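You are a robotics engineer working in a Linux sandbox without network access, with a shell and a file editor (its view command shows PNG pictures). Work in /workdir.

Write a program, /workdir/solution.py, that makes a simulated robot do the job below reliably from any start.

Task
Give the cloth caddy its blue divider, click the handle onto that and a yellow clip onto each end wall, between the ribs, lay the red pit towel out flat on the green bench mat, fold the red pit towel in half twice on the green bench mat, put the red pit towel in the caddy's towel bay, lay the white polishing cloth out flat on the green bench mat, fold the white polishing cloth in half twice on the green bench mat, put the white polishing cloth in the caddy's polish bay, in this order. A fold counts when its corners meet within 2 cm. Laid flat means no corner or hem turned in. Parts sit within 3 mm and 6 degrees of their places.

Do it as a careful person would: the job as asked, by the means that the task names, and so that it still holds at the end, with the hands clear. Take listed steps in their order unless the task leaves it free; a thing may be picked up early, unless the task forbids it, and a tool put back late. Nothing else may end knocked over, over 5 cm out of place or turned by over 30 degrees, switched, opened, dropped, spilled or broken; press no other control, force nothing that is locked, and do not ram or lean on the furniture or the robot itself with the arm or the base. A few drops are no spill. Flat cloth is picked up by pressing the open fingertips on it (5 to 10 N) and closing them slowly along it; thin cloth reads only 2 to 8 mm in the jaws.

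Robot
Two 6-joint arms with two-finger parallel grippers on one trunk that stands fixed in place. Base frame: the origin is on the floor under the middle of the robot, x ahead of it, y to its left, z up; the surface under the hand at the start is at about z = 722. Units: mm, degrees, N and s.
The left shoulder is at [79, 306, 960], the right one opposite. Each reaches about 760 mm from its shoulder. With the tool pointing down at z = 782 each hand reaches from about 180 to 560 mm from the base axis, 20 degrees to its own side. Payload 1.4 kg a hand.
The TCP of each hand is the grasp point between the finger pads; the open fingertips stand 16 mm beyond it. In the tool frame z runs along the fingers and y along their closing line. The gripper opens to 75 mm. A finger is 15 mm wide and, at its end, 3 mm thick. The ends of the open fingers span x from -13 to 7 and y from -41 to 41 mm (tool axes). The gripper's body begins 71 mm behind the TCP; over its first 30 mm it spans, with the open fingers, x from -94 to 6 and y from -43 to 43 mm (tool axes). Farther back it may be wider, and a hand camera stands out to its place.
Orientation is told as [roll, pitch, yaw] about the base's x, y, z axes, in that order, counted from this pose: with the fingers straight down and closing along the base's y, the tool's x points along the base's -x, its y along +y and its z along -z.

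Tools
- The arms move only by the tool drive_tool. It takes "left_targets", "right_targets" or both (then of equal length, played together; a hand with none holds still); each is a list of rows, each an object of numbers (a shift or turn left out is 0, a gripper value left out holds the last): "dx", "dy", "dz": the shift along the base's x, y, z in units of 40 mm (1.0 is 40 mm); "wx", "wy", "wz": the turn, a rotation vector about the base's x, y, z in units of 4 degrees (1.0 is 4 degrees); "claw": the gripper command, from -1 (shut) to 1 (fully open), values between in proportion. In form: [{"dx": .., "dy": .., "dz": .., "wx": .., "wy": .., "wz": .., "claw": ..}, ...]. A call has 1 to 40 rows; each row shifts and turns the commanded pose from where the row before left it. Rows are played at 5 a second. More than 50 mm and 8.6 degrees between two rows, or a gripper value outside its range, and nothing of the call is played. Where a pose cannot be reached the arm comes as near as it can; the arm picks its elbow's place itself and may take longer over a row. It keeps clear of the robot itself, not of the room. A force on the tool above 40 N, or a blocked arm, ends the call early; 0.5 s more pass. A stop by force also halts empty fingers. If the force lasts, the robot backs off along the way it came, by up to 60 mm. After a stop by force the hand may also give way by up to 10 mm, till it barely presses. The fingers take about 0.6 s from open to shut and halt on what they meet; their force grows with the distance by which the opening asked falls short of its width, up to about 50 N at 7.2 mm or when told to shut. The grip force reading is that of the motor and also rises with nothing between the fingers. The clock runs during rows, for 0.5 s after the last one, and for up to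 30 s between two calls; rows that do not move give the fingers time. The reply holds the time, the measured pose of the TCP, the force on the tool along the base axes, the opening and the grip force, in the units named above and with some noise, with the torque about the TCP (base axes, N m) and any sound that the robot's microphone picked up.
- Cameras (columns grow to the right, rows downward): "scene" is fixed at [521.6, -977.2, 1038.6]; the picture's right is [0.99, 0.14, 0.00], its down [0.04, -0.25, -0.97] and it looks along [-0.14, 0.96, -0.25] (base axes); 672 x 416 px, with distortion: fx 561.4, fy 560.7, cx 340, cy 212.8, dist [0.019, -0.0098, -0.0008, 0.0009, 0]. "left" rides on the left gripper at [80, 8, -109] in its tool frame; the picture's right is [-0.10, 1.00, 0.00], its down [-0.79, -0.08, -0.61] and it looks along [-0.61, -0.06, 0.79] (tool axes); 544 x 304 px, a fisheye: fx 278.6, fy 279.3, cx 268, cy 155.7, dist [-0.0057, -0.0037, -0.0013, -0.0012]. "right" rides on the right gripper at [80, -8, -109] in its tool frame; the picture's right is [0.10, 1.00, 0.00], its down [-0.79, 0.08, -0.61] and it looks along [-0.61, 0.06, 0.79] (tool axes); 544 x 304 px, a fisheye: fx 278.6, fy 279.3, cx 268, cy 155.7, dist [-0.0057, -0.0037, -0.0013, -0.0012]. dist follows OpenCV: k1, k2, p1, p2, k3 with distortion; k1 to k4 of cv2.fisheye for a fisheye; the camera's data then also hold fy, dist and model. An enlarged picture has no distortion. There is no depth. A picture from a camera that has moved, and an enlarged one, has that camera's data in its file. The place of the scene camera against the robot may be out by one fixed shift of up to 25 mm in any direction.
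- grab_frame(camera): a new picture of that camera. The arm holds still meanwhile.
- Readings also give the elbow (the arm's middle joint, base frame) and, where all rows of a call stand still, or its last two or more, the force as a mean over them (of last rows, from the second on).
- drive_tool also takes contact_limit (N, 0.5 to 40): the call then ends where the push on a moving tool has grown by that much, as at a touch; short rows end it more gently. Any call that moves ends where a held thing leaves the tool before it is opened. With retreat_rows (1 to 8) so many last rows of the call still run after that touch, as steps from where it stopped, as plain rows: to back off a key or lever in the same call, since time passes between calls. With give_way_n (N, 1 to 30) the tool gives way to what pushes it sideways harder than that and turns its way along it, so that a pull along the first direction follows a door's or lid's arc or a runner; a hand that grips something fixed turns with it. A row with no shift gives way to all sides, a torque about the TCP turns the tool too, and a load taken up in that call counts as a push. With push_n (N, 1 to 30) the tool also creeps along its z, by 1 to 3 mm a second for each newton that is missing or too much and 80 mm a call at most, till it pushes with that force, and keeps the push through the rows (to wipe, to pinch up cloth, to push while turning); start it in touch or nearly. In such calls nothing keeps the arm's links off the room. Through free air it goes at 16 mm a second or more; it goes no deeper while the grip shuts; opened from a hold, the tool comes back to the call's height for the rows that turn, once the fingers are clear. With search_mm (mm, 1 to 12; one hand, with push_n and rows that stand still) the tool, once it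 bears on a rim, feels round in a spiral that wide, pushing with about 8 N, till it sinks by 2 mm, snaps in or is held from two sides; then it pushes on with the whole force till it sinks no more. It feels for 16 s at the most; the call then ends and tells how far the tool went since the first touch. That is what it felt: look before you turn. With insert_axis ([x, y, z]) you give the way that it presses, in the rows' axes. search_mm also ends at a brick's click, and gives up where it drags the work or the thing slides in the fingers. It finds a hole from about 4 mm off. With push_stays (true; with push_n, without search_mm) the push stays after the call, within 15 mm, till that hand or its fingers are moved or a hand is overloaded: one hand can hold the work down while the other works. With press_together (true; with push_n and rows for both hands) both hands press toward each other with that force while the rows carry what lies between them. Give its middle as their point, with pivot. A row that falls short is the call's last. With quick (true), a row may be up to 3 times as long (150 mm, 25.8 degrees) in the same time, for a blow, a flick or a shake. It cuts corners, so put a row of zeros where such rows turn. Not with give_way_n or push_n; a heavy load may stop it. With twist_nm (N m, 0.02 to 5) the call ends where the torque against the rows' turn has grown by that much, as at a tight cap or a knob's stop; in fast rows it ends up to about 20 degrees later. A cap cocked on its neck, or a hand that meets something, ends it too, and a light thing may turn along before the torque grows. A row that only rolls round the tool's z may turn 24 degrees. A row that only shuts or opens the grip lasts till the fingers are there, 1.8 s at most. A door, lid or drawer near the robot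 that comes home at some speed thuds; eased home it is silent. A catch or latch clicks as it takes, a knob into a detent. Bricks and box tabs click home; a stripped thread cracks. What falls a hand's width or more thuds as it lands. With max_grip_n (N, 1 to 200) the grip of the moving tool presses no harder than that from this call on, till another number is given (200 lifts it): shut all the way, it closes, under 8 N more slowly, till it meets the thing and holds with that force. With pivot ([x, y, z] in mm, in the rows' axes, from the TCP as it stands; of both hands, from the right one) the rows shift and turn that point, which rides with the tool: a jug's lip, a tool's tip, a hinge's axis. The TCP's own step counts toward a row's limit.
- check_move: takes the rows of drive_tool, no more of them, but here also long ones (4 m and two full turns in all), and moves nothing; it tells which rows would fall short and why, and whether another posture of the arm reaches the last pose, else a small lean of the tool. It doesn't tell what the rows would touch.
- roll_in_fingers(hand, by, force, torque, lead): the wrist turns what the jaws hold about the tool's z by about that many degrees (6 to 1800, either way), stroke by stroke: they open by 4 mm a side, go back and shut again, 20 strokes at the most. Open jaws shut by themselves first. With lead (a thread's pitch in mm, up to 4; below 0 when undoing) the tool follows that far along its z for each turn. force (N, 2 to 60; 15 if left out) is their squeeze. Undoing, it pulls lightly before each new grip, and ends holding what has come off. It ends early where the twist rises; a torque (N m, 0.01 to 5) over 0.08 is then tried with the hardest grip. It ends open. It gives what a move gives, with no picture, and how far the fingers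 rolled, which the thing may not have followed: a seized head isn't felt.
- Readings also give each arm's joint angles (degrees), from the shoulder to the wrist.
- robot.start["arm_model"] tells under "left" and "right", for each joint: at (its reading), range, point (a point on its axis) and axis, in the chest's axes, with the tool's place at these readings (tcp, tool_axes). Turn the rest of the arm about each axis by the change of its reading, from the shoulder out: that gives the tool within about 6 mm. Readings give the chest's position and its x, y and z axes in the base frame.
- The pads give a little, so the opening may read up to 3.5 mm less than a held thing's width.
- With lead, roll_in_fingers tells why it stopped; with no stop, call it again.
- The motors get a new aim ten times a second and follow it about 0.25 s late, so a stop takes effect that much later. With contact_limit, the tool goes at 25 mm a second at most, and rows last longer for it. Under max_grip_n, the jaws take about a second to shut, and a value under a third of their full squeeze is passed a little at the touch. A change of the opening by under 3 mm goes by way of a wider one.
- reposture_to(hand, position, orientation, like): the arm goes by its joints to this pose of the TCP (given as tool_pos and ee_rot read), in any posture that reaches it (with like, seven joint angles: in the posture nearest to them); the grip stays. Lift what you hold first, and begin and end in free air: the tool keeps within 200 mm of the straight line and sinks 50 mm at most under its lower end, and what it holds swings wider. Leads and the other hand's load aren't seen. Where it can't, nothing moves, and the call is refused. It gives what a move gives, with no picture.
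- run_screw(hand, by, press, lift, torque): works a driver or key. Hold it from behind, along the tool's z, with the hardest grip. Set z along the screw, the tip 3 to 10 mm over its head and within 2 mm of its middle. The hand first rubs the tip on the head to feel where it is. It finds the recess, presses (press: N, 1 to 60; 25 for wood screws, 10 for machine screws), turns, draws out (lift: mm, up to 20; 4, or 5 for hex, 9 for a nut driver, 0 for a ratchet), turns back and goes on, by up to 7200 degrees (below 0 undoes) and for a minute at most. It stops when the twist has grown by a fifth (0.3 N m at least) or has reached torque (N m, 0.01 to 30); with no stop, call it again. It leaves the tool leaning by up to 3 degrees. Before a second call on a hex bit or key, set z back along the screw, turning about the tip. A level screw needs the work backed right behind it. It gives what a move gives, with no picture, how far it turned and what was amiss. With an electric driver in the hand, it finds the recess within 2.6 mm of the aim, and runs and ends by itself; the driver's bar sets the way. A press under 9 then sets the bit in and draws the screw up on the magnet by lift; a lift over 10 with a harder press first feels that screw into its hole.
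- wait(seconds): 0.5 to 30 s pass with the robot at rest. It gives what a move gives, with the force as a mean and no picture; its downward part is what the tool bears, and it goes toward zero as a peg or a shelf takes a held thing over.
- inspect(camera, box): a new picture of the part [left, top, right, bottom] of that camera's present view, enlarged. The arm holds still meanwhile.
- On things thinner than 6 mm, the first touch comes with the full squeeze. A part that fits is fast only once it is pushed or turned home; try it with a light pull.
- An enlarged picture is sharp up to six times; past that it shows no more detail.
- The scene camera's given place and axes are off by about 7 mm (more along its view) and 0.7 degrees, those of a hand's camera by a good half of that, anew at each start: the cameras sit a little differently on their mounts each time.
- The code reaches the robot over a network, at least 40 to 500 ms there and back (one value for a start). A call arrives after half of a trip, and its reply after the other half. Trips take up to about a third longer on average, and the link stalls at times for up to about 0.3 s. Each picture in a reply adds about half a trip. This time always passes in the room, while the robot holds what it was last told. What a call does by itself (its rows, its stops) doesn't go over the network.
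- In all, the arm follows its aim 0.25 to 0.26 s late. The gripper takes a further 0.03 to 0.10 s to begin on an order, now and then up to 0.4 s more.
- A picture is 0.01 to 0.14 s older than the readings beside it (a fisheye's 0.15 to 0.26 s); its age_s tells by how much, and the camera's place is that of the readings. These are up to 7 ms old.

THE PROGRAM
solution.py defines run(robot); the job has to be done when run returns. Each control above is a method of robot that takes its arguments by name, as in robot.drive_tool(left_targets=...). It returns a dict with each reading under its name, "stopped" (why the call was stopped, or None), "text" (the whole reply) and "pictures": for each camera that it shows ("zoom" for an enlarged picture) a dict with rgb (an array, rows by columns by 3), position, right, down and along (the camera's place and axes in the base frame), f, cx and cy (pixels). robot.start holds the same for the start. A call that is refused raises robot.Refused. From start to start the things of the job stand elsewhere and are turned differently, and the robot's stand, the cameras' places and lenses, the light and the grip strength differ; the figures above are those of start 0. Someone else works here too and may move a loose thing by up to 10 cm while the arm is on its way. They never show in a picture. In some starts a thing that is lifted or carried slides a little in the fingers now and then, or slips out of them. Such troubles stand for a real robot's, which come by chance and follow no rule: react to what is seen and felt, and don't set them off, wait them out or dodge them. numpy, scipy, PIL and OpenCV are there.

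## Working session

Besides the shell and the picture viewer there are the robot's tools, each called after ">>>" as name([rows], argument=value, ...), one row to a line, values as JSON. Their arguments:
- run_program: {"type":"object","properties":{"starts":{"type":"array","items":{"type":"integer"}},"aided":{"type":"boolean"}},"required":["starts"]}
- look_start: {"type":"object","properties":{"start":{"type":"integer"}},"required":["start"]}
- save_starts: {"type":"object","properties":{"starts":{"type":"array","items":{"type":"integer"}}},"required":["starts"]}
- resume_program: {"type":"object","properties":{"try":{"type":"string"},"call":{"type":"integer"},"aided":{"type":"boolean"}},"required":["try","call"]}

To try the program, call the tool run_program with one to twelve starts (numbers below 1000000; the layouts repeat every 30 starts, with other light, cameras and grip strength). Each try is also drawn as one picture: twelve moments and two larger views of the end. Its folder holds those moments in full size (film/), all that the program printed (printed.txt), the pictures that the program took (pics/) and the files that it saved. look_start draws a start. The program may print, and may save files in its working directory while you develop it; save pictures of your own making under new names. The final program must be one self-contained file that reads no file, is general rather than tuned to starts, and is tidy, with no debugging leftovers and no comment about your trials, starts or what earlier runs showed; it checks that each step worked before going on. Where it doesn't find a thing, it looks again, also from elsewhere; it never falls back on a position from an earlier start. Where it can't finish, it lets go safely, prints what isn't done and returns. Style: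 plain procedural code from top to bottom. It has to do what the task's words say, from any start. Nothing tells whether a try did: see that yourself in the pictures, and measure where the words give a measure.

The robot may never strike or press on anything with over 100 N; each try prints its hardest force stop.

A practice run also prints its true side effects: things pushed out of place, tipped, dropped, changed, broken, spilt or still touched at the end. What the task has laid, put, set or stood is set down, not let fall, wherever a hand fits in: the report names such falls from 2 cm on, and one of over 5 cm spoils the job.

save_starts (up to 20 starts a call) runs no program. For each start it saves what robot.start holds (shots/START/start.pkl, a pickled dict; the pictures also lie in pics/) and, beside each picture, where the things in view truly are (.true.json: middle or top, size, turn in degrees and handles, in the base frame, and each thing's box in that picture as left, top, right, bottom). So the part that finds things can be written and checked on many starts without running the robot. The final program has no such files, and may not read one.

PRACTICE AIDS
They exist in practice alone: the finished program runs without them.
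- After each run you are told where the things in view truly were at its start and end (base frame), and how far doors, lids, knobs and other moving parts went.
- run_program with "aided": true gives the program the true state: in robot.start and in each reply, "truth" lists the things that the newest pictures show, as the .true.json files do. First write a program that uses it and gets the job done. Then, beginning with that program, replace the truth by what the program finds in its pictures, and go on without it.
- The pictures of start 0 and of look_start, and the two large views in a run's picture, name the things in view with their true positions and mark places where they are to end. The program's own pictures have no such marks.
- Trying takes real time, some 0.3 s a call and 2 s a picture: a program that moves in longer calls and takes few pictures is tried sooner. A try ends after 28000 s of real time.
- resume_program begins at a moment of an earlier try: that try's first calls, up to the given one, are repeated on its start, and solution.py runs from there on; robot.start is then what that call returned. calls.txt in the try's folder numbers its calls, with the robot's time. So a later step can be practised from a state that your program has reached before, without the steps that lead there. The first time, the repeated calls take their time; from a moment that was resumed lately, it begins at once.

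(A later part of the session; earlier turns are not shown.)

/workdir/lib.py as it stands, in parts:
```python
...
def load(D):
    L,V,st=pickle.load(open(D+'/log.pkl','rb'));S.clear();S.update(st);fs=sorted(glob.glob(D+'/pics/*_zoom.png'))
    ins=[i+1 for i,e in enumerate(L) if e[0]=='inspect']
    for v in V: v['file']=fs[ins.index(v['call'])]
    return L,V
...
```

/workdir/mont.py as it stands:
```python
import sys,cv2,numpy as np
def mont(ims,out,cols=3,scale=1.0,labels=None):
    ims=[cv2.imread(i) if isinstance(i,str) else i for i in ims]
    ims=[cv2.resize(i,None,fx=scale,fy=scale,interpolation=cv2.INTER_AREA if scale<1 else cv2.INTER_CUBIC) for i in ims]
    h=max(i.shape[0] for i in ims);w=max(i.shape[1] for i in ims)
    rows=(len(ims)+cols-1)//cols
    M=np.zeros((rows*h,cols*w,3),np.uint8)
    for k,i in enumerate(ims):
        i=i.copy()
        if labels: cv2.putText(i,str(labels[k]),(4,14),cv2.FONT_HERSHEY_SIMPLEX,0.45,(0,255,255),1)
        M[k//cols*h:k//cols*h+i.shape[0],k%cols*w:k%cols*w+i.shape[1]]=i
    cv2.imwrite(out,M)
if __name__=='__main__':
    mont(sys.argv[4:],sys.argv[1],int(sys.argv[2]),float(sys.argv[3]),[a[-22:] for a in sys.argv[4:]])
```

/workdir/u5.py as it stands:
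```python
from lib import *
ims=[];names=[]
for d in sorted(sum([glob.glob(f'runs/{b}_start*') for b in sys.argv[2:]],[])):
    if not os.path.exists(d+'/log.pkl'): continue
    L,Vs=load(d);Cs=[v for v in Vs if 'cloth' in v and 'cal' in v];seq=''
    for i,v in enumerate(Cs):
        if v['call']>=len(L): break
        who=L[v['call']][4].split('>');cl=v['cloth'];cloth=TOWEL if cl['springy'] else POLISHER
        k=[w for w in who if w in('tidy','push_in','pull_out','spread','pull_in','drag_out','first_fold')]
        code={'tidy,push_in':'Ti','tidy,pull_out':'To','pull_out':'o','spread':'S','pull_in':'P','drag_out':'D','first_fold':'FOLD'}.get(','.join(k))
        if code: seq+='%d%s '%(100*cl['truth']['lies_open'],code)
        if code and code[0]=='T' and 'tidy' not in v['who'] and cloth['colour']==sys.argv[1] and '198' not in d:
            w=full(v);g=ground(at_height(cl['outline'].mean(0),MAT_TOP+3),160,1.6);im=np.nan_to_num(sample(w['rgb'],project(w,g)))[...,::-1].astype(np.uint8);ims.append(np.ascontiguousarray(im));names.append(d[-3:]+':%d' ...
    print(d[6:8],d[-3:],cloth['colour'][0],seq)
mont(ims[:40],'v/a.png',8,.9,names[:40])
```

```bash
cd /workdir && for s in 181 187 191 209 213 227 232 230 150 198; do echo "--- $s"; grep -E "=====|STACK (before|stowed|fold|seen)|Error|is folded" runs/025_start$s/log.txt | sed 's/, /,/g' | cut -c1-130; done | head -220
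```

```text
--- 181
112 ===== fold white 303.1 (-2,-9)
137 ===== fold2 358.6 52 [56,56,1.8,1.3,8]
143 STACK fold gap 35 (10,-3)(-25,-2)(-14,-5) z [13  2 30 34] 0.27
148 STACK seen gap 12 (9,-8)(2,-1)(7,-4) z [11  1 10  9] 0.26 est 8 (6,2)(7,-7)(9,1)(8,1)(9,-7)(2,-1) stroke (0,0)
148 ===== stow 389.9 [32,40,6,1.5,8,12,0.25] 0 0
148 STACK before gap 12 (9,-8)(2,-1)(7,-4) z [11  1 10  9] 0.26
156 STACK stowed gap 51 (40,-32)(34,-22)(36,-31) z [13  1  7  7] 0.28
156 ===== unfold 411.6
    raise RuntimeError(f"the {cloth['name']} would not lie flat")
RuntimeError: the white polishing cloth would not lie flat
--- 187
90 ===== fold white 213.6 (-2,-9)
123 ===== fold2 287.1 47 [56,56,1.8,1,8]
130 STACK fold gap 23 (3,-3)(-4,7)(-17,8) z [ 2  3 12 19] 0.27
135 STACK seen gap 22 (3,-3)(-4,8)(-16,9) z [ 2  3 10 17] 0.27 est 20 (-3,-3)(-2,3)(1,-3)(-14,11)(1,-3)(-6,8) stroke (12,-10)
145 STACK seen gap 8 (6,-6)(6,-1)(-1,-5) z [ 2  4  6 15] 0.26 est 8 (-3,-3)(-1,2)(5,-2)(-1,2)(5,-2)(3,-1) stroke (0,0)
145 ===== stow 338.6 [20,40,3,1,5,12,0.25] 0 0
145 STACK before gap 8 (6,-6)(6,-1)(-1,-5) z [ 2  4  6 15] 0.26
153 STACK stowed gap 67 (10,-4)(56,-29)(59,-31) z [1 2 1 9] 0.28
153 ===== unfold 362.1
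205 ===== fold white 535.8 (-2,-9)
217 ===== fold2 568.7 52 [56,56,1.8,1.3,8]
224 STACK fold gap 27 (-2,-3)(-13,4)(-25,9) z [ 1 15 21 21] 0.27
229 STACK seen gap 26 (-1,-2)(-12,5)(-23,11) z [ 1 11 18 18] 0.28 est 29 (1,3)(0,-6)(-11,9)(-21,9)(-1,-2)(-24,11) stroke (20,-12)
236 STACK seen gap 12 (8,-9)(3,-10)(-4,-9) z [ 1  8 20 23] 0.27 est 15 (1,3)(2,-8)(8,-11)(-1,-7)(8,-11)(-3,1) stroke (-2,6)
236 ===== stow 615.3 [60,54,3,1,5,0,0.8] 1 0
236 STACK before gap 12 (8,-9)(3,-10)(-4,-9) z [ 1  8 20 23] 0.27
244 STACK stowed gap 22 (-4,1)(-5,-6)(-22,2) z [ 2 10 21 19] 0.24
244 ===== stow 638.7 [32,54,3,1.5,8,0,0.25] 0 0
244 STACK before gap 22 (-4,1)(-5,-6)(-22,2) z [ 2 10 21 19] 0.24
252 STACK stowed gap 28 (23,-2)(15,0)(0,14) z [ 1 13 29 29] 0.22
252 ===== stow 660.5 [32,28,6,1.5,8,12,0.8] 0 0
252 STACK before gap 28 (23,-2)(15,0)(0,14) z [ 1 13 29 29] 0.22
260 STACK stowed gap 26 (21,16)(13,14)(-2,22) z [ 1 19 31 31] 0.24
260 ===== stow 682.2 [32,28,3,1,5,12,0.25] 0 0
260 STACK before gap 26 (21,16)(13,14)(-2,22) z [ 1 19 31 31] 0.24
268 STACK stowed gap 68 (68,3)(65,2)(55,9) z [ 1  1 12 18] 0.26
268 ===== unfold 703.1
377 ===== fold white 1006.4 (-2,-9)
404 ===== fold2 1061.8 47 [46,56,1.8,1,8]
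411 STACK fold gap 29 (-7,-1)(18,-13)(-10,-19) z [ 4  7  7 12] 0.23
416 ===== stow 1094.2 [60,28,3,1,5,0,0.8] 1 0
416 STACK before gap 27 (-6,0)(21,-5)(6,-17) z [4 6 2 8] 0.24
424 STACK stowed gap 41 (-12,-7)(28,-18)(6,-19) z [ 3 13  7 13] 0.25
424 ===== unfold 1116.8
--- 191
70 ===== fold white 171.2 (-2,-9)
101 ===== fold2 238.6 52 [46,56,1.8,1.3,8]
109 STACK fold gap 29 (-4,-2)(-15,1)(-29,3) z [ 1  3 16 19] 0.27
115 STACK seen gap 28 (-4,-2)(-15,1)(-28,4) z [ 1  3 15 17] 0.27 est 24 (-2,3)(-3,-3)(-16,3)(-26,3)(-1,-2)(-3,0) stroke (24,0)
122 STACK seen gap 17 (14,-8)(10,-6)(-2,-2) z [ 1  1 15 19] 0.27 est 17 (-2,3)(0,-3)(12,-8)(2,1)(12,-8)(-2,-1) stroke (-2,4)
122 ===== stow 291.5 [20,28,3,1,5,12,0.25] 0 0
122 STACK before gap 17 (14,-8)(10,-6)(-2,-2) z [ 1  1 15 19] 0.27
130 STACK stowed gap 98 (19,-17)(-56,-26)(41,-39) z [1 1 2 3] 0.26
130 ===== unfold 314.0
179 ===== fold white 473.3 (-2,-9)
205 ===== fold2 532.8 47 [56,56,1.8,1,8]
211 STACK fold gap 22 (-5,-8)(-7,3)(-22,-4) z [ 3 13 15 17] 0.27
216 STACK seen gap 20 (-3,-7)(-6,3)(-20,-1) z [ 3  9 10 13] 0.27 est 22 (2,2)(2,-10)(-9,-1)(-19,-1)(-2,-1)(-7,3) stroke (12,-2)
224 STACK seen gap 12 (2,-7)(2,2)(-8,-5) z [ 2  5  9 13] 0.26 est 13 (2,2)(3,-10)(1,-4)(-7,-4)(1,2)(0,3) stroke (0,0)
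224 ===== stow 585.2 [20,54,3,1.5,8,0,0.8] 0 0
224 STACK before gap 12 (2,-7)(2,2)(-8,-5) z [ 2  5  9 13] 0.26
232 STACK stowed gap 34 (7,-6)(3,-14)(24,-24) z [3 4 5 1] 0.24
232 ===== unfold 608.4
--- 209
82 ===== fold white 222.4 (-2,-9)
112 ===== fold2 283.2 47 [56,56,1.8,1,8]
119 STACK fold gap 23 (-2,1)(0,4)(-23,2) z [ 3  4  8 19] 0.27
124 STACK seen gap 21 (-2,1)(0,4)(-21,3) z [ 3  4  7 18] 0.27 est 27 (3,-3)(3,1)(-13,5)(-23,5)(0,2)(-1,4) stroke (28,-8)
132 STACK seen gap 36 (12,-6)(33,-14)(15,-13) z [ 1  1  4 17] 0.27 est 30 (3,-3)(7,-1)(31,-15)(12,-11)(31,-15)(29,-14) stroke (-4,
143 STACK seen gap 28 (10,-1)(28,2)(4,8) z [ 1  1  1 19] 0.29 est 27 (4,-3)(6,1)(25,1)(-1,10)(25,1)(24,2) stroke (6,-2)
151 STACK seen gap 33 (10,-1)(33,-2)(12,5) z [ 1  1  1 17] 0.28 est 26 (4,-3)(7,1)(31,-3)(9,6)(31,-3)(14,5) stroke (-4,0)
151 ===== stow 373.4 [20,54,6,1,8,0,0.8] 0 0
151 STACK before gap 33 (10,-1)(33,-2)(12,5) z [ 1  1  1 17] 0.28
159 STACK stowed gap 95 (49,20)(52,23)(92,22) z [ 1  1  1 12] 0.27
159 ===== unfold 399.2
221 ===== fold white 623.5 (-2,-9)
253 ===== fold2 698.9 52 [56,56,1.8,1.3,8]
260 STACK fold gap 38 (2,1)(-7,-3)(-35,-9) z [ 1  3 27 34] 0.25
265 STACK seen gap 21 (2,1)(-4,-2)(-18,-5) z [ 1  3 25 28] 0.25 est 19 (2,0)(6,0)(-3,-5)(-13,-5)(0,-1)(-1,1) stroke (16,6)
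273 STACK seen gap 14 (12,4)(10,1)(-2,2) z [ 1  2 20 25] 0.27 est 11 (2,0)(8,0)(13,0)(5,-4)(13,0)(10,3) stroke (-2,2)
273 ===== stow 755.2 [32,54,3,1,5,12,0.8] 0 0
273 STACK before gap 14 (12,4)(10,1)(-2,2) z [ 1  2 20 25] 0.27
281 STACK stowed gap 25 (23,-2)(25,2)(9,6) z [ 1  3 17 33] 0.26
281 ===== stow 780.3 [32,28,6,1,8,12,0.25] 0 0
281 STACK before gap 25 (23,-2)(25,2)(9,6) z [ 1  3 17 33] 0.26
289 STACK stowed gap 82 (80,-16)(78,-5)(64,-10) z [ 1  5 19 34] 0.28
289 ===== unfold 803.5
384 ===== fold white 1101.5 (-2,-9)
410 ===== fold2 1165.4 52 [46,56,1.8,1.3,8]
417 STACK fold gap 30 (-5,4)(-15,-13)(-29,-9) z [ 7  5 29 32] 0.26
424 STACK seen gap 23 (-5,3)(-5,-11)(-22,-5) z [ 6  5 24 27] 0.27 est 15 (0,2)(0,2)(-6,3)(-16,3)(-1,-2)(-6,2) stroke (16,-2)
432 STACK seen gap 18 (1,2)(6,-15)(-6,-11) z [ 4  6 22 26] 0.27 est 27 (-1,3)(1,2)(13,-21)(2,-6)(13,-21)(-1,2) stroke (2,12)
432 ===== stow 1215.2 [60,54,3,1,8,0,0.25] 1 0
432 STACK before gap 18 (1,2)(6,-15)(-6,-11) z [ 4  6 22 26] 0.27
440 STACK stowed gap 24 (-4,7)(-8,-3)(-24,1) z [ 6  3 28 31] 0.24
440 ===== stow 1238.5 [32,28,6,1.5,5,12,0.25] 0 1
440 STACK before gap 24 (-4,7)(-8,-3)(-24,1) z [ 6  3 28 31] 0.24
446 STACK stowed gap 23 (-2,11)(1,8)(-17,15) z [ 9  5 26 24] 0.23
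--- 213
    raise RuntimeError(f"the {cloth['name']} would not lie flat")
RuntimeError: the white polishing cloth would not lie flat
--- 227
93 ===== fold white 229.3 (-2,-9)
118 ===== fold2 289.7 47 [46,56,1.8,1,8]
124 STACK fold gap 35 (-10,1)(13,-25)(-18,-13) z [2 3 1 4] 0.26
129 STACK seen gap 37 (-10,1)(17,-24)(0,-12) z [1 3 1 2] 0.26 est 31 (-2,2)(-4,2)(14,-24)(-3,-5)(14,-24)(-4,0) stroke (0,0)
129 ===== stow 320.5 [32,28,6,1,5,12,0.25] 0 0
129 STACK before gap 37 (-10,1)(17,-24)(0,-12) z [1 3 1 2] 0.26
137 STACK stowed gap 97 (-7,1)(82,-34)(90,3) z [1 3 3 2] 0.32
137 ===== unfold 341.5
300 ===== fold white 781.0 (-2,-9)
320 ===== fold2 829.9 47 [46,56,1.8,1,8]
326 STACK fold gap 20 (-4,-1)(-8,-12)(-20,-2) z [ 1  5 22 15] 0.26
332 STACK seen gap 19 (-4,-1)(-7,-11)(-19,-2) z [ 1  5 20 14] 0.26 est 14 (-4,1)(-3,-4)(-6,0)(-16,0)(-2,-1)(-4,0) stroke (10,0)
332 ===== stow 864.9 [20,54,3,1.5,5,0,0.25] 0 0
332 STACK before gap 19 (-4,-1)(-7,-11)(-19,-2) z [ 1  5 20 14] 0.26
340 STACK stowed gap 28 (28,-2)(20,-8)(20,9) z [ 1  1 15 35] 0.24
340 ===== stow 886.2 [32,40,6,1,8,0,0.25] 0 0
340 STACK before gap 28 (28,-2)(20,-8)(20,9) z [ 1  1 15 35] 0.24
348 STACK stowed gap 58 (58,-7)(53,-8)(49,11) z [ 1  1 14 42] 0.23
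348 ===== unfold 908.2
--- 232
75 ===== fold white 178.5 (-2,-9)
99 ===== fold2 230.4 52 [56,56,1.8,1.3,8]
110 STACK fold gap 52 (9,-5)(-2,2)(-43,-9) z [ 1  1 11 26] 0.26
115 ===== unfold 264.2
    raise RuntimeError(f"the {cloth['name']} would not lie flat")
RuntimeError: the white polishing cloth would not lie flat
--- 230
91 ===== fold white 221.8 (-2,-9)
126 ===== fold2 305.0 47 [56,56,1.8,1,8]
134 STACK fold gap 7 (-4,0)(1,1)(-6,-1) z [ 3  4  6 12] 0.27
139 STACK seen gap 7 (-4,0)(1,2)(-6,1) z [ 3  4  6 11] 0.27 est 6 (-5,-1)(-3,2)(-1,5)(-6,5)(-1,1)(-3,2) stroke (-2,-4)
139 ===== stow 338.0 [20,54,3,1.5,5,0,0.8] 0 0
139 STACK before gap 7 (-4,0)(1,2)(-6,1) z [ 3  4  6 11] 0.27
147 STACK stowed gap 49 (6,7)(23,9)(49,4) z [1 1 1 1] 0.24
147 ===== unfold 361.4
266 ===== fold white 718.3 (-2,-9)
278 ===== fold2 756.5 47 [56,56,1.8,1,8]
288 STACK fold gap 130 (6,-3)(-16,-4)(-121,26) z [ 5  5 31  1] 0.28
293 ===== unfold 790.3
464 ===== fold white 1292.5 (-2,-9)
478 ===== fold2 1332.1 52 [56,56,1.8,1.3,8]
485 STACK fold gap 63 (10,12)(-7,5)(-52,4) z [10 14 33 14] 0.26
490 STACK seen gap 62 (10,12)(-3,9)(-51,4) z [ 9 15 29 12] 0.26 est 37 (11,11)(10,13)(-16,6)(-26,6)(11,11)(10,11) stroke (36,6)
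498 STACK seen gap 51 (32,1)(24,1)(-19,1) z [ 2  1 23  9] 0.27 est 26 (3,2)(5,5)(29,1)(5,9)(29,1)(27,3) stroke (0,0)
--- 150
34 ===== divider 0 65.3
67 ===== handle 0 120.6
95 ===== clip -1 167.3
121 ===== clip 1 209.4
156 ===== assembled 264.1
174 ===== fold red 325.3 (-5,-11)
196 ===== fold2 381.3 55 [56,56,8.4,1.3,8]
203 STACK fold gap 23 (4,-5)(-3,-4)(-19,-2) z [ 6  9 17 23] 0.26
206 STACK seen gap 23 (4,-5)(-3,-4)(-19,-2) z [ 6  9 17 23] 0.26 est 19 (1,2)(2,-2)(2,-3)(-16,-3)(3,-8)(-3,-1) stroke (2,0)
243 ===== fold red 555.4 (-5,-11)
269 ===== fold2 623.8 55 [56,56,8.4,1.3,8]
276 STACK fold gap 16 (5,0)(8,-1)(-5,-10) z [ 3  8 22 26] 0.26
279 STACK seen gap 16 (5,0)(8,-1)(-5,-10) z [ 3  8 22 26] 0.26 est 14 (-2,-7)(5,1)(9,-5)(-4,-9)(9,-5)(5,-1) stroke (0,0)
285 STACK stowed gap 15 (6,5)(9,5)(-6,4) z [ 5  8 17 28] 0.26
287 ===== done 681.5
374 ===== fold white 923.9 (-2,-9)
388 ===== fold2 963.5 49 [56,56,1.8,1,8]
397 STACK fold gap 27 (-2,-4)(-6,-2)(-25,-11) z [ 1  5 16 12] 0.26
402 STACK seen gap 24 (-2,-4)(-1,-2)(-23,-8) z [ 1  5 12  7] 0.26 est 34 (4,2)(4,-7)(-20,-1)(-30,-1)(0,-3)(-1,-2) stroke (30,0)
410 STACK seen gap 23 (13,-5)(23,-3)(6,-10) z [1 2 6 6] 0.26 est 22 (4,2)(7,-8)(22,-7)(0,-6)(22,-7)(21,-4) stroke (2,2)
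478 ===== fold white 1223.6 (-2,-9)
500 ===== fold2 1278.5 49 [56,56,1.8,1,8]
506 STACK fold gap 20 (-7,-1)(5,7)(-15,10) z [ 4  6 11 13] 0.26
511 STACK seen gap 14 (-6,-1)(6,7)(-3,10) z [ 4  4  8 12] 0.26 est 11 (-3,-2)(-3,2)(6,5)(1,8)(6,5)(5,6) stroke (-4,-10)
517 STACK stowed gap 88 (15,-15)(87,-13)(80,-8) z [ 3  5  9 18] 0.28
519 ===== done 1339.0
--- 198
34 ===== divider 0 55.7
74 ===== handle 0 110.2
102 ===== clip -1 149.9
145 ===== clip 1 233.0
193 ===== assembled 299.2
224 ===== fold red 385.7 (-5,-11)
247 ===== fold2 442.1 55 [56,56,8.4,1.3,8]
254 STACK fold gap 24 (-1,-3)(10,-7)(-12,3) z [ 3 10 14 23] 0.26
257 STACK seen gap 24 (-1,-3)(10,-7)(-12,3) z [ 3 10 14 23] 0.26 est 24 (1,2)(2,-4)(10,-9)(-11,3)(10,-9)(-4,-1) stroke (0,0)
306 ===== fold red 631.9 (-5,-11)
318 ===== fold2 662.2 55 [56,56,8.4,1.3,8]
325 STACK fold gap 23 (6,-9)(2,-6)(-15,-18) z [ 3  9 19 27] 0.27
328 STACK seen gap 23 (6,-9)(2,-6)(-15,-18) z [ 3  9 19 27] 0.27 est 24 (0,3)(3,-6)(4,-17)(-14,-17)(5,-13)(-4,-1) stroke (4,6)
336 STACK seen gap 20 (9,-6)(6,2)(-11,-9) z [ 3  9 18 28] 0.27 est 17 (1,3)(6,-1)(7,-9)(-9,-9)(7,-1)(4,2) stroke (4,2)
342 STACK stowed gap 26 (7,-8)(4,5)(-18,0) z [ 5  8 19 30] 0.25
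344 ===== done 727.3
413 ===== fold white 895.8 (-2,-9)
434 ===== fold2 945.9 49 [56,56,1.8,1,8]
440 STACK fold gap 27 (-6,0)(10,-14)(-12,1) z [ 2  3  7 21] 0.25
445 STACK seen gap 24 (-6,1)(11,-12)(-7,4) z [ 2  3  4 10] 0.26 est 24 (1,2)(1,-4)(10,-13)(-6,4)(10,-13)(-8,3) stroke (4,-4)
453 STACK seen gap 25 (-5,-1)(15,-16)(-1,-3) z [2 3 4 9] 0.26 est 23 (1,2)(1,-5)(13,-18)(0,-5)(13,-18)(-3,0) stroke (-2,4)
494 ===== fold white 1108.6 (-2,-9)
522 ===== fold2 1161.6 49 [56,56,1.8,1,8]
528 STACK fold gap 25 (8,-10)(-1,1)(-11,6) z [ 1  4  8 14] 0.27
534 STACK seen gap 25 (8,-10)(-1,1)(-11,6) z [ 1  4  7 10] 0.27 est 26 (4,1)(5,-9)(1,4)(-9,4)(7,-12)(-12,6) stroke (6,-12)
543 STACK seen gap 13 (9,-10)(6,-9)(-1,-6) z [ 1  2  9 10] 0.26 est 14 (4,1)(5,-11)(9,-11)(0,-7)(9,-11)(-2,-1) stroke (0,4)
549 STACK stowed gap 65 (42,-19)(56,-33)(42,-15) z [ 3  5  3 14] 0.26
551 ===== done 1232.4
```

```bash
cd /workdir && cat u7.py; python3 u7.py 025 white | cut -c1-220 | head -120
```

```text
from lib import *
for d in sorted(glob.glob(f'runs/{sys.argv[1]}_start*')):
    L,Vs=load(d);name=sys.argv[2]
    for i,e in enumerate(L):
        if 'stow' in e[4].split('>') and 'truth' in e[2]:
            t=[t for t in e[2]['truth'] if t['name'].startswith(name) and 'own_corners' in t]
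            cl=[v['cloth'] for v in Vs if v['call']<=i and 'order' in v.get('cloth',{})]
            if not t or not cl or not cl[-1]['name'].startswith(name): continue
            if 'stow' not in L[i-1][4]: print(d[-3:],i)
            m=[t for t in e[2]['truth'] if t['name']=='green bench mat']
            S['reply']=e[2];S['command']=e[3];S['calibration']=e[7];off=frame('mat')[0]-np.array(m[0]['top'])*FLAT
            o=np.array(t[0]['own_corners'])[cl[-1]['order']]+off;p=tips('right');B=np.array([[0,-1,0],[-1,0,0],[0,0,1]])
            print('  ',e[4].split('>')[-2][:8].ljust(8),'z%3d'%(p[2]-724),'o%2d'%opening('right'),' '.join('%d,%d,%d'%tuple(x) for x in ((o-p)@B.T).round()))
150 511
   approach z  9 o47 13,17,-6 7,16,-6 19,24,-1 10,27,4
   pinch_up z  5 o11 6,10,2 6,10,7 3,16,24 5,18,33
   pinch_up z 19 o 9 4,9,4 4,10,7 -1,14,23 -4,14,34
   carried  z206 o 9 55,31,-201 70,17,-200 14,13,17 3,15,32
   stow     z 13 o 3 -50,29,-11 -35,13,-10 5,11,23 5,7,34
   drop_clo z 75 o53 -56,33,-73 -41,18,-71 31,20,-67 24,25,-58
181 148
   approach z  9 o43 7,26,3 16,18,-7 9,24,1 14,22,0
   pinch_up z  6 o 3 22,28,6 9,15,14 9,26,10 6,9,28
   pinch_up z 19 o 4 21,24,-5 10,12,11 7,25,6 5,7,27
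   carried  z207 o 4 61,39,-149 12,11,13 10,23,6 8,7,27
   stow     z 21 o 4 -11,42,-6 13,11,11 12,21,6 8,8,27
   drop_clo z 88 o49 -25,50,-76 15,18,-88 9,28,-82 11,19,-82
187 145
   approach z 10 o43 20,17,-10 26,11,-9 26,16,-7 20,12,-2
   pinch_up z  7 o 3 29,17,-6 34,11,-5 15,13,-3 1,7,11
   pinch_up z 20 o 3 27,16,-19 34,9,-16 11,14,-12 0,7,10
   carried  z207 o 3 50,38,-203 59,33,-207 11,14,-13 1,7,10
   stow     z 22 o 3 -35,40,-21 -24,36,-19 11,15,-13 2,8,11
   drop_clo z 91 o49 -48,46,-90 -38,42,-89 8,17,-90 11,15,-82
187 236
   approach z 10 o57 108,52,-10 116,43,-3 111,42,9 104,43,12
   pinch_up z  8 o 9 90,55,-7 95,48,0 89,47,12 80,49,14
   pinch_up z 21 o 5 86,54,-21 92,47,-14 87,47,-4 78,49,-2
   carried  z196 o 5 7,54,-98 22,55,-90 33,49,-86 33,56,-73
   stow     z 16 o 5 88,60,-15 86,61,-8 86,53,2 75,57,3
   drop_clo z 77 o63 130,62,-76 126,63,-68 125,56,-57 108,64,-59
187 244
   approach z  9 o57 27,28,-8 23,29,0 21,22,11 5,30,10
   pinch_up z  6 o10 5,14,4 3,3,35 -4,2,39 -24,15,21
   pinch_up z 18 o 4 2,13,3 1,5,33 -6,5,36 -19,16,22
   carried  z186 o 4 2,12,2 3,5,32 -3,6,36 -18,16,22
   stow     z 16 o 4 2,14,3 4,6,33 -3,7,36 -17,20,24
   drop_clo z 77 o63 1,18,-76 24,16,-64 16,18,-48 1,32,-48
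187 252
   approach z 11 o31 -4,21,-11 19,17,8 11,16,16 -2,29,16
   pinch_up z  8 o 4 10,15,-7 19,20,19 8,23,20 8,24,18
   pinch_up z 19 o 4 12,5,-19 15,20,19 5,21,19 1,23,16
   carried  z215 o 4 12,5,-18 9,23,19 0,21,19 -8,26,12
   stow     z 21 o 4 9,7,-21 9,24,18 -1,22,19 -7,24,16
   drop_clo z 89 o43 -21,16,-89 0,32,-71 -8,30,-59 -23,38,-59
187 260
   approach z 10 o31 -7,12,-10 14,21,10 8,18,17 -6,23,19
   pinch_up z  7 o11 4,15,-7 14,16,16 8,12,18 2,20,20
   pinch_up z 19 o10 9,13,-18 14,16,16 8,12,18 -7,18,20
   carried  z214 o10 21,13,-183 12,18,14 6,13,17 -17,26,9
   stow     z 21 o10 -41,14,-20 12,18,16 6,13,18 -4,17,20
   drop_clo z 90 o43 -50,24,-89 18,27,-89 15,26,-78 5,33,-72
187 416
   approach z  8 o30 113,43,-1 128,55,-7 101,60,-3 107,60,-5
   pinch_up z  6 o 3 97,57,1 114,68,-5 88,71,-2 95,72,-4
   pinch_up z 16 o 4 95,54,-9 113,65,-15 86,68,-12 93,69,-13
   carried  z220 o 4 19,28,-116 25,31,-138 12,43,-111 5,46,-123
   stow     z 16 o 4 114,34,-7 131,38,-9 92,47,-4 101,53,-12
   drop_clo z 78 o44 139,41,-65 161,42,-71 121,53,-65 133,60,-75
191 122
   approach z 10 o31 13,16,-9 27,8,-9 25,10,-8 12,13,10
   pinch_up z  7 o 1 15,17,-7 29,9,-7 25,8,-2 1,10,22
   pinch_up z 22 o 2 14,18,-21 28,10,-21 27,11,-16 1,9,22
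   carried  z218 o 2 66,46,-218 92,28,-218 34,17,-176 2,9,22
   stow     z 23 o 2 -26,39,-23 -7,22,-22 -81,13,-22 2,9,21
   drop_clo z 93 o43 -34,41,-93 -15,24,-93 -90,15,-92 7,2,-91
191 224
   approach z 10 o56 31,15,-9 34,7,-9 33,18,-5 23,10,-4
   pinch_up z  7 o 3 50,16,-5 52,7,5 26,17,-3 2,5,-1
   pinch_up z 20 o 3 49,17,-18 51,9,-9 23,17,-16 1,5,-3
   carried  z183 o 3 60,37,-183 68,29,-175 13,15,-26 1,3,-2
   stow     z 16 o 3 1,26,-16 6,20,-16 -7,15,-12 0,5,-3
   drop_clo z 78 o63 -50,38,-75 -43,32,-74 -47,24,-73 -26,14,-77
198 543
   approach z 10 o47 16,27,-9 25,17,-9 22,16,-7 15,21,0
   pinch_up z  5 o 6 26,29,-4 35,18,-4 12,13,-1 -1,24,22
   pinch_up z 18 o 3 24,29,-17 36,18,-10 7,12,-5 -1,23,20
   carried  z206 o 3 70,40,-203 102,23,-198 4,11,-7 3,23,19
   stow     z 15 o 3 -37,43,-13 5,24,-13 4,13,-7 3,22,19
   drop_clo z 78 o53 -47,50,-75 -5,31,-73 9,17,-75 -5,35,-64
209 151
   approach z 11 o57 10,11,-10 20,10,-10 43,9,-10 22,16,6
   pinch_up z  7 o 8 20,12,-6 4,8,-5 18,9,-5 6,11,24
   pinch_up z 21 o 5 20,11,-17 2,8,-5 10,10,-15 5,10,24
   carried  z202 o 5 21,2,-186 0,7,-7 8,8,-17 5,9,23
   stow     z 15 o 5 -37,-15,-15 2,7,-7 10,9,-15 8,10,23
   drop_clo z 80 o63 -89,-6,-79 -40,14,-79 -37,17,-79 3,16,-68
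209 273
   approach z 11 o57 12,24,-10 24,28,-9 22,25,10 10,26,15
   pinch_up z  6 o 4 9,15,2 14,17,5 10,9,28 -24,5,21
   pinch_up z 22 o 4 11,12,-1 11,17,5 9,8,28 -25,5,23
   carried  z205 o 4 9,15,-2 11,18,3 10,8,28 -24,6,24
   stow     z 23 o 4 7,17,-3 11,18,3 10,9,27 -24,6,24
   drop_clo z 90 o63 -33,21,-90 -10,19,-88 -8,23,-74 -24,27,-58
209 281
   approach z 14 o32 -10,22,-14 13,20,-11 15,23,2 1,27,14
   pinch_up z  6 o 3 0,22,-5 18,18,-1 15,24,19 7,17,21
   pinch_up z 19 o 3 1,22,-17 20,17,-2 15,24,19 2,17,21
   carried  z227 o 3 32,23,-179 16,20,-2 12,25,18 -6,14,19
   stow     z 22 o 3 -52,32,-21 15,19,-2 12,26,18 -5,15,20
   drop_clo z 91 o44 -64,42,-90 16,26,-86 14,37,-72 0,32,-57
209 432
   approach z 10 o57 102,64,-7 103,66,-5 108,49,11 96,53,15
   pinch_up z  6 o 9 78,64,-3 79,66,-1 84,48,16 70,53,20
   pinch_up z 20 o 8 78,66,-17 77,66,-16 82,49,1 68,54,5
   carried  z196 o 8 1,43,-104 -1,45,-101 27,42,-93 34,47,-71
   stow     z 16 o 8 88,55,-11 85,62,-14 80,52,12 64,57,15
   drop_clo z 80 o62 103,62,-74 99,69,-77 95,59,-52 79,63,-49
209 440
   approach z 11 o32 7,22,-5 4,28,-7 -4,16,16 -13,19,17
   pinch_up z  6 o 4 5,21,6 5,28,7 -6,19,19 -10,23,14
   pinch_up z 21 o 4 2,20,8 1,27,8 -11,15,20 -16,20,14
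   carried  z216 o 4 5,24,-12 5,29,-16 0,30,5 -11,30,-3
   stow     z 28 o 4 7,25,-6 7,32,-9 -2,28,10 -10,31,0
   drop_clo z 89 o44 12,20,-80 10,31,-84 13,28,-63 -5,35,-65
227 129
   approach z 10 o33 6,28,-9 -4,29,-7 23,4,-9 8,19,-9
   pinch_up z  5 o 2 13,27,-4 3,28,-3 19,2,-2 -1,22,18
   pinch_up z 18 o 2 11,27,-16 1,28,-15 25,-11,-17 -3,21,16
   carried  z218 o 2 28,22,-217 22,24,-213 23,-17,-20 -1,22,16
   stow     z 21 o 2 -70,13,-20 -77,14,-18 2,-18,-20 -1,22,16
   drop_clo z 89 o43 -81,24,-88 -88,25,-86 1,-10,-86 9,27,-87
227 332
```

```bash
cd /workdir && cat u4.py; python3 u5.py white 025 2>&1 | cut -c1-330 | head -50
```

```text
from lib import *
b=sys.argv[1];ims=[];names=[]
for a in sys.argv[3:]:
    s,cs=a.split(':');L,Vs=load(f'runs/{b}_start{s}')
    for v in Vs:
        if 'cloth' in v and (cs=='all' or ('-' in cs and int(cs.split('-')[0])<=v['call']<=int(cs.split('-')[1])) or str(v['call']) in cs.split(',')):
            im=cv2.imread(v['file'])
            for p,col in zip(v['cloth'].get('own',[]),[(255,0,0),(0,255,0),(0,255,255),(255,0,255)]): dots(im,v,p,col,4)
            for p,q in v['pinches']: dots(im,v,np.linspace(p,q,12),(0,0,0),1.5);dots(im,v,p,(0,0,0),3.5)
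            ims.append(im);names.append(s+':%d'%v['call'])
n=int(sys.argv[2]);mont(ims,'v/a.png',n,min(.8,2.7/n),names)
25 150 w 40P 94S 100FOLD 35S 40S 55S 100FOLD 25P 50S 50S 90Ti 70To 85S 88Ti 71To 100To 99To 99FOLD 24S 47S 48S 82Ti 61To 99To 99o 100FOLD 
25 181 w 26P 32S 66S 56S 79Ti 68To 79S 86Ti 68To 98To 100To 99FOLD 28D 47S 73S 23S 38S 43S 54S 62S 70S 71S 74S 74S 73S 74S 73S 71S 71S 72S 72S 71S 70S 67S 69S 
25 187 w 27P 48S 53S 85Ti 73To 97Ti 81To 100FOLD 28D 37S 46S 59S 83Ti 69To 99FOLD 26D 41S 54S 85Ti 70To 95Ti 79To 98To 100To 98S 86Ti 71To 98To 99o 99FOLD 25D 19D 31S 57S 43S 36D 
25 191 w 25P 46S 66S 88Ti 73To 100FOLD 26D 38S 46S 76S 92To 100To 100FOLD 24D 23S 28S 33D 42S 69S 81Ti 61To 89Ti 64To 88Ti 61To 85S 78S 82To 84To 90Ti 63To 92Ti 65To 90S 82Ti 64To 89Ti 68To 91Ti 60To 88S 83Ti 66To 91Ti 69To 90Ti 72To 
25 198 w 48P 74S 100Ti 89To 100FOLD 31S 57S 67S 98Ti 88To 100FOLD 25P 49S 63S 88Ti 70To 99To 100To 100FOLD 39S 59S 92Ti 79To 99FOLD 
25 205 r 47P 76D 46S 47S 83S 81Ti 62To 87Ti 64To 66S 73S 84S 99Ti 91To 98To 97To 100FOLD 47S 100Ti 91To 100To 94To 96To 95To 99o 100FOLD 36S 39S 39D 44S 63S 98To 95To 100Ti 88To 100FOLD 
25 209 w 25P 50S 62S 89Ti 79To 99To 93To 97FOLD 27D 24S 28S 54S 66S 74S 84Ti 71To 98FOLD 28D 41S 46S 38D 40S 60S 89Ti 69To 96To 90To 95Ti 83To 99FOLD 
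25 213 w 27P 56S 45S 54S 56S 38D 42S 22S 49S 45S 41D 43S 51S 83S 88Ti 79To 91Ti 70To 98To 100To 100S 90Ti 81To 94Ti 74To 97To 100To 100S 
25 227 w 26P 49S 47S 54S 88Ti 78To 96To 100To 100FOLD 32D 21S 32S 89Ti 69To 97Ti 87To 100To 96To 99S 93Ti 74To 100To 99To 99To 98To 100S 89Ti 79To 95To 93To 100FOLD 23D 32S 33S 34D 28S 62S 56S 50D 36S 31S 
25 230 w 27P 52S 53S 87Ti 70To 91Ti 67To 97FOLD 24D 35S 36S 34D 35S 35S 61S 84Ti 79To 90To 88To 93Ti 80To 95S 95To 97To 98FOLD 35S 53S 55S 85Ti 67To 96Ti 83To 97Ti 83To 89S 87Ti 66To 99To 99To 98To 100To 98S 85Ti 66To 98To 92To 99To 99To 98FOLD 
25 232 w 24P 48S 61S 81Ti 69To 98FOLD 28S 57S 69S 73S 75S 74S 84Ti 65To 72S 75S 69S 62S 73S 69S 72S 88Ti 73To 95Ti 86To 93Ti 70To 96S 34S 47S 43S 47D 
25 269 w 46P 62S 95To 99o 100FOLD 42S 80S 95To 100FOLD 25P 48S 66S 87Ti 74To 100FOLD 47S 80S 87Ti 75To 100FOLD 26S 49S 48S 41D 36S 42S 
```

```bash
cd /workdir && python3 - <<'E'
from lib import *
for s in (181,213,232,191):
    L,Vs=load(f'runs/025_start{s}')
    print(s,[(v['call'],int(100*v['cloth']['truth']['lies_open'])) for v in Vs if 'cloth' in v])
E
```

```text
181 [(28, 26), (35, 32), (46, 66), (55, 56), (64, 79), (71, 68), (77, 79), (86, 86), (93, 68), (100, 98), (106, 100), (112, 99), (128, 51), (136, 51), (147, 26), (156, 28), (164, 47), (173, 73), (189, 23), (199, 38), (210, 43), (220, 54), (229, 62), (237, 70), (244, 71), (251, 74), (258, 74), (265, 73), (272, 74), (279, 73), (286, 71), (293, 71), (300, 72), (307, 72), (314, 71), (321, 70), (328, 67), (335, 69), (342, 67)]
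213 [(28, 27), (35, 56), (45, 45), (55, 54), (63, 56), (72, 38), (79, 42), (91, 22), (102, 49), (114, 45), (122, 41), (130, 43), (138, 51), (147, 83), (156, 88), (165, 79), (172, 91), (178, 70), (187, 98), (195, 100), (204, 100), (213, 90), (222, 81), (229, 94), (235, 74), (244, 97), (252, 100), (259, 100), (268, 90)]
232 [(28, 24), (35, 48), (45, 61), (58, 81), (65, 69), (75, 98), (90, 51), (98, 50), (114, 26), (123, 28), (138, 57), (149, 69), (158, 73), (166, 75), (174, 74), (181, 84), (188, 65), (195, 72), (204, 75), (212, 69), (221, 62), (230, 73), (239, 69), (248, 72), (257, 88), (264, 73), (272, 95), (279, 86), (286, 93), (293, 70), (300, 96), (313, 34), (325, 47), (333, 43), (342, 47), (349, 45)]
191 [(30, 25), (37, 46), (47, 66), (56, 88), (63, 73), (70, 100), (83, 52), (92, 51), (100, 51), (113, 27), (121, 27), (130, 26), (138, 38), (148, 46), (157, 76), (166, 92), (172, 100), (179, 100), (196, 50), (204, 48), (215, 27), (223, 26), (232, 24), (240, 23), (249, 28), (257, 33), (264, 42), (273, 69), (280, 81), (287, 61), (295, 89), (302, 64), (311, 88), (318, 61), (326, 85), (333, 78), (340, 82), (347, 84), (355, 90), (363, 63), (371, 92), (378, 65), (387, 90), (394, 82), (401, 64), (409, 89), (416, 68), (423, 91), (430, 60), (439, 88), (446, 83), (453, 66), (461, 91), (468, 69), (477, 90), (484, 72), (491, 92)]
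```

```bash
cd /workdir && python3 u4.py 025 4 181:237,251,286,321 213:187,195,204,259 232:158,174,204,239 191:295,311,326,355,371,409,461,491
```

```text
(no output)
```

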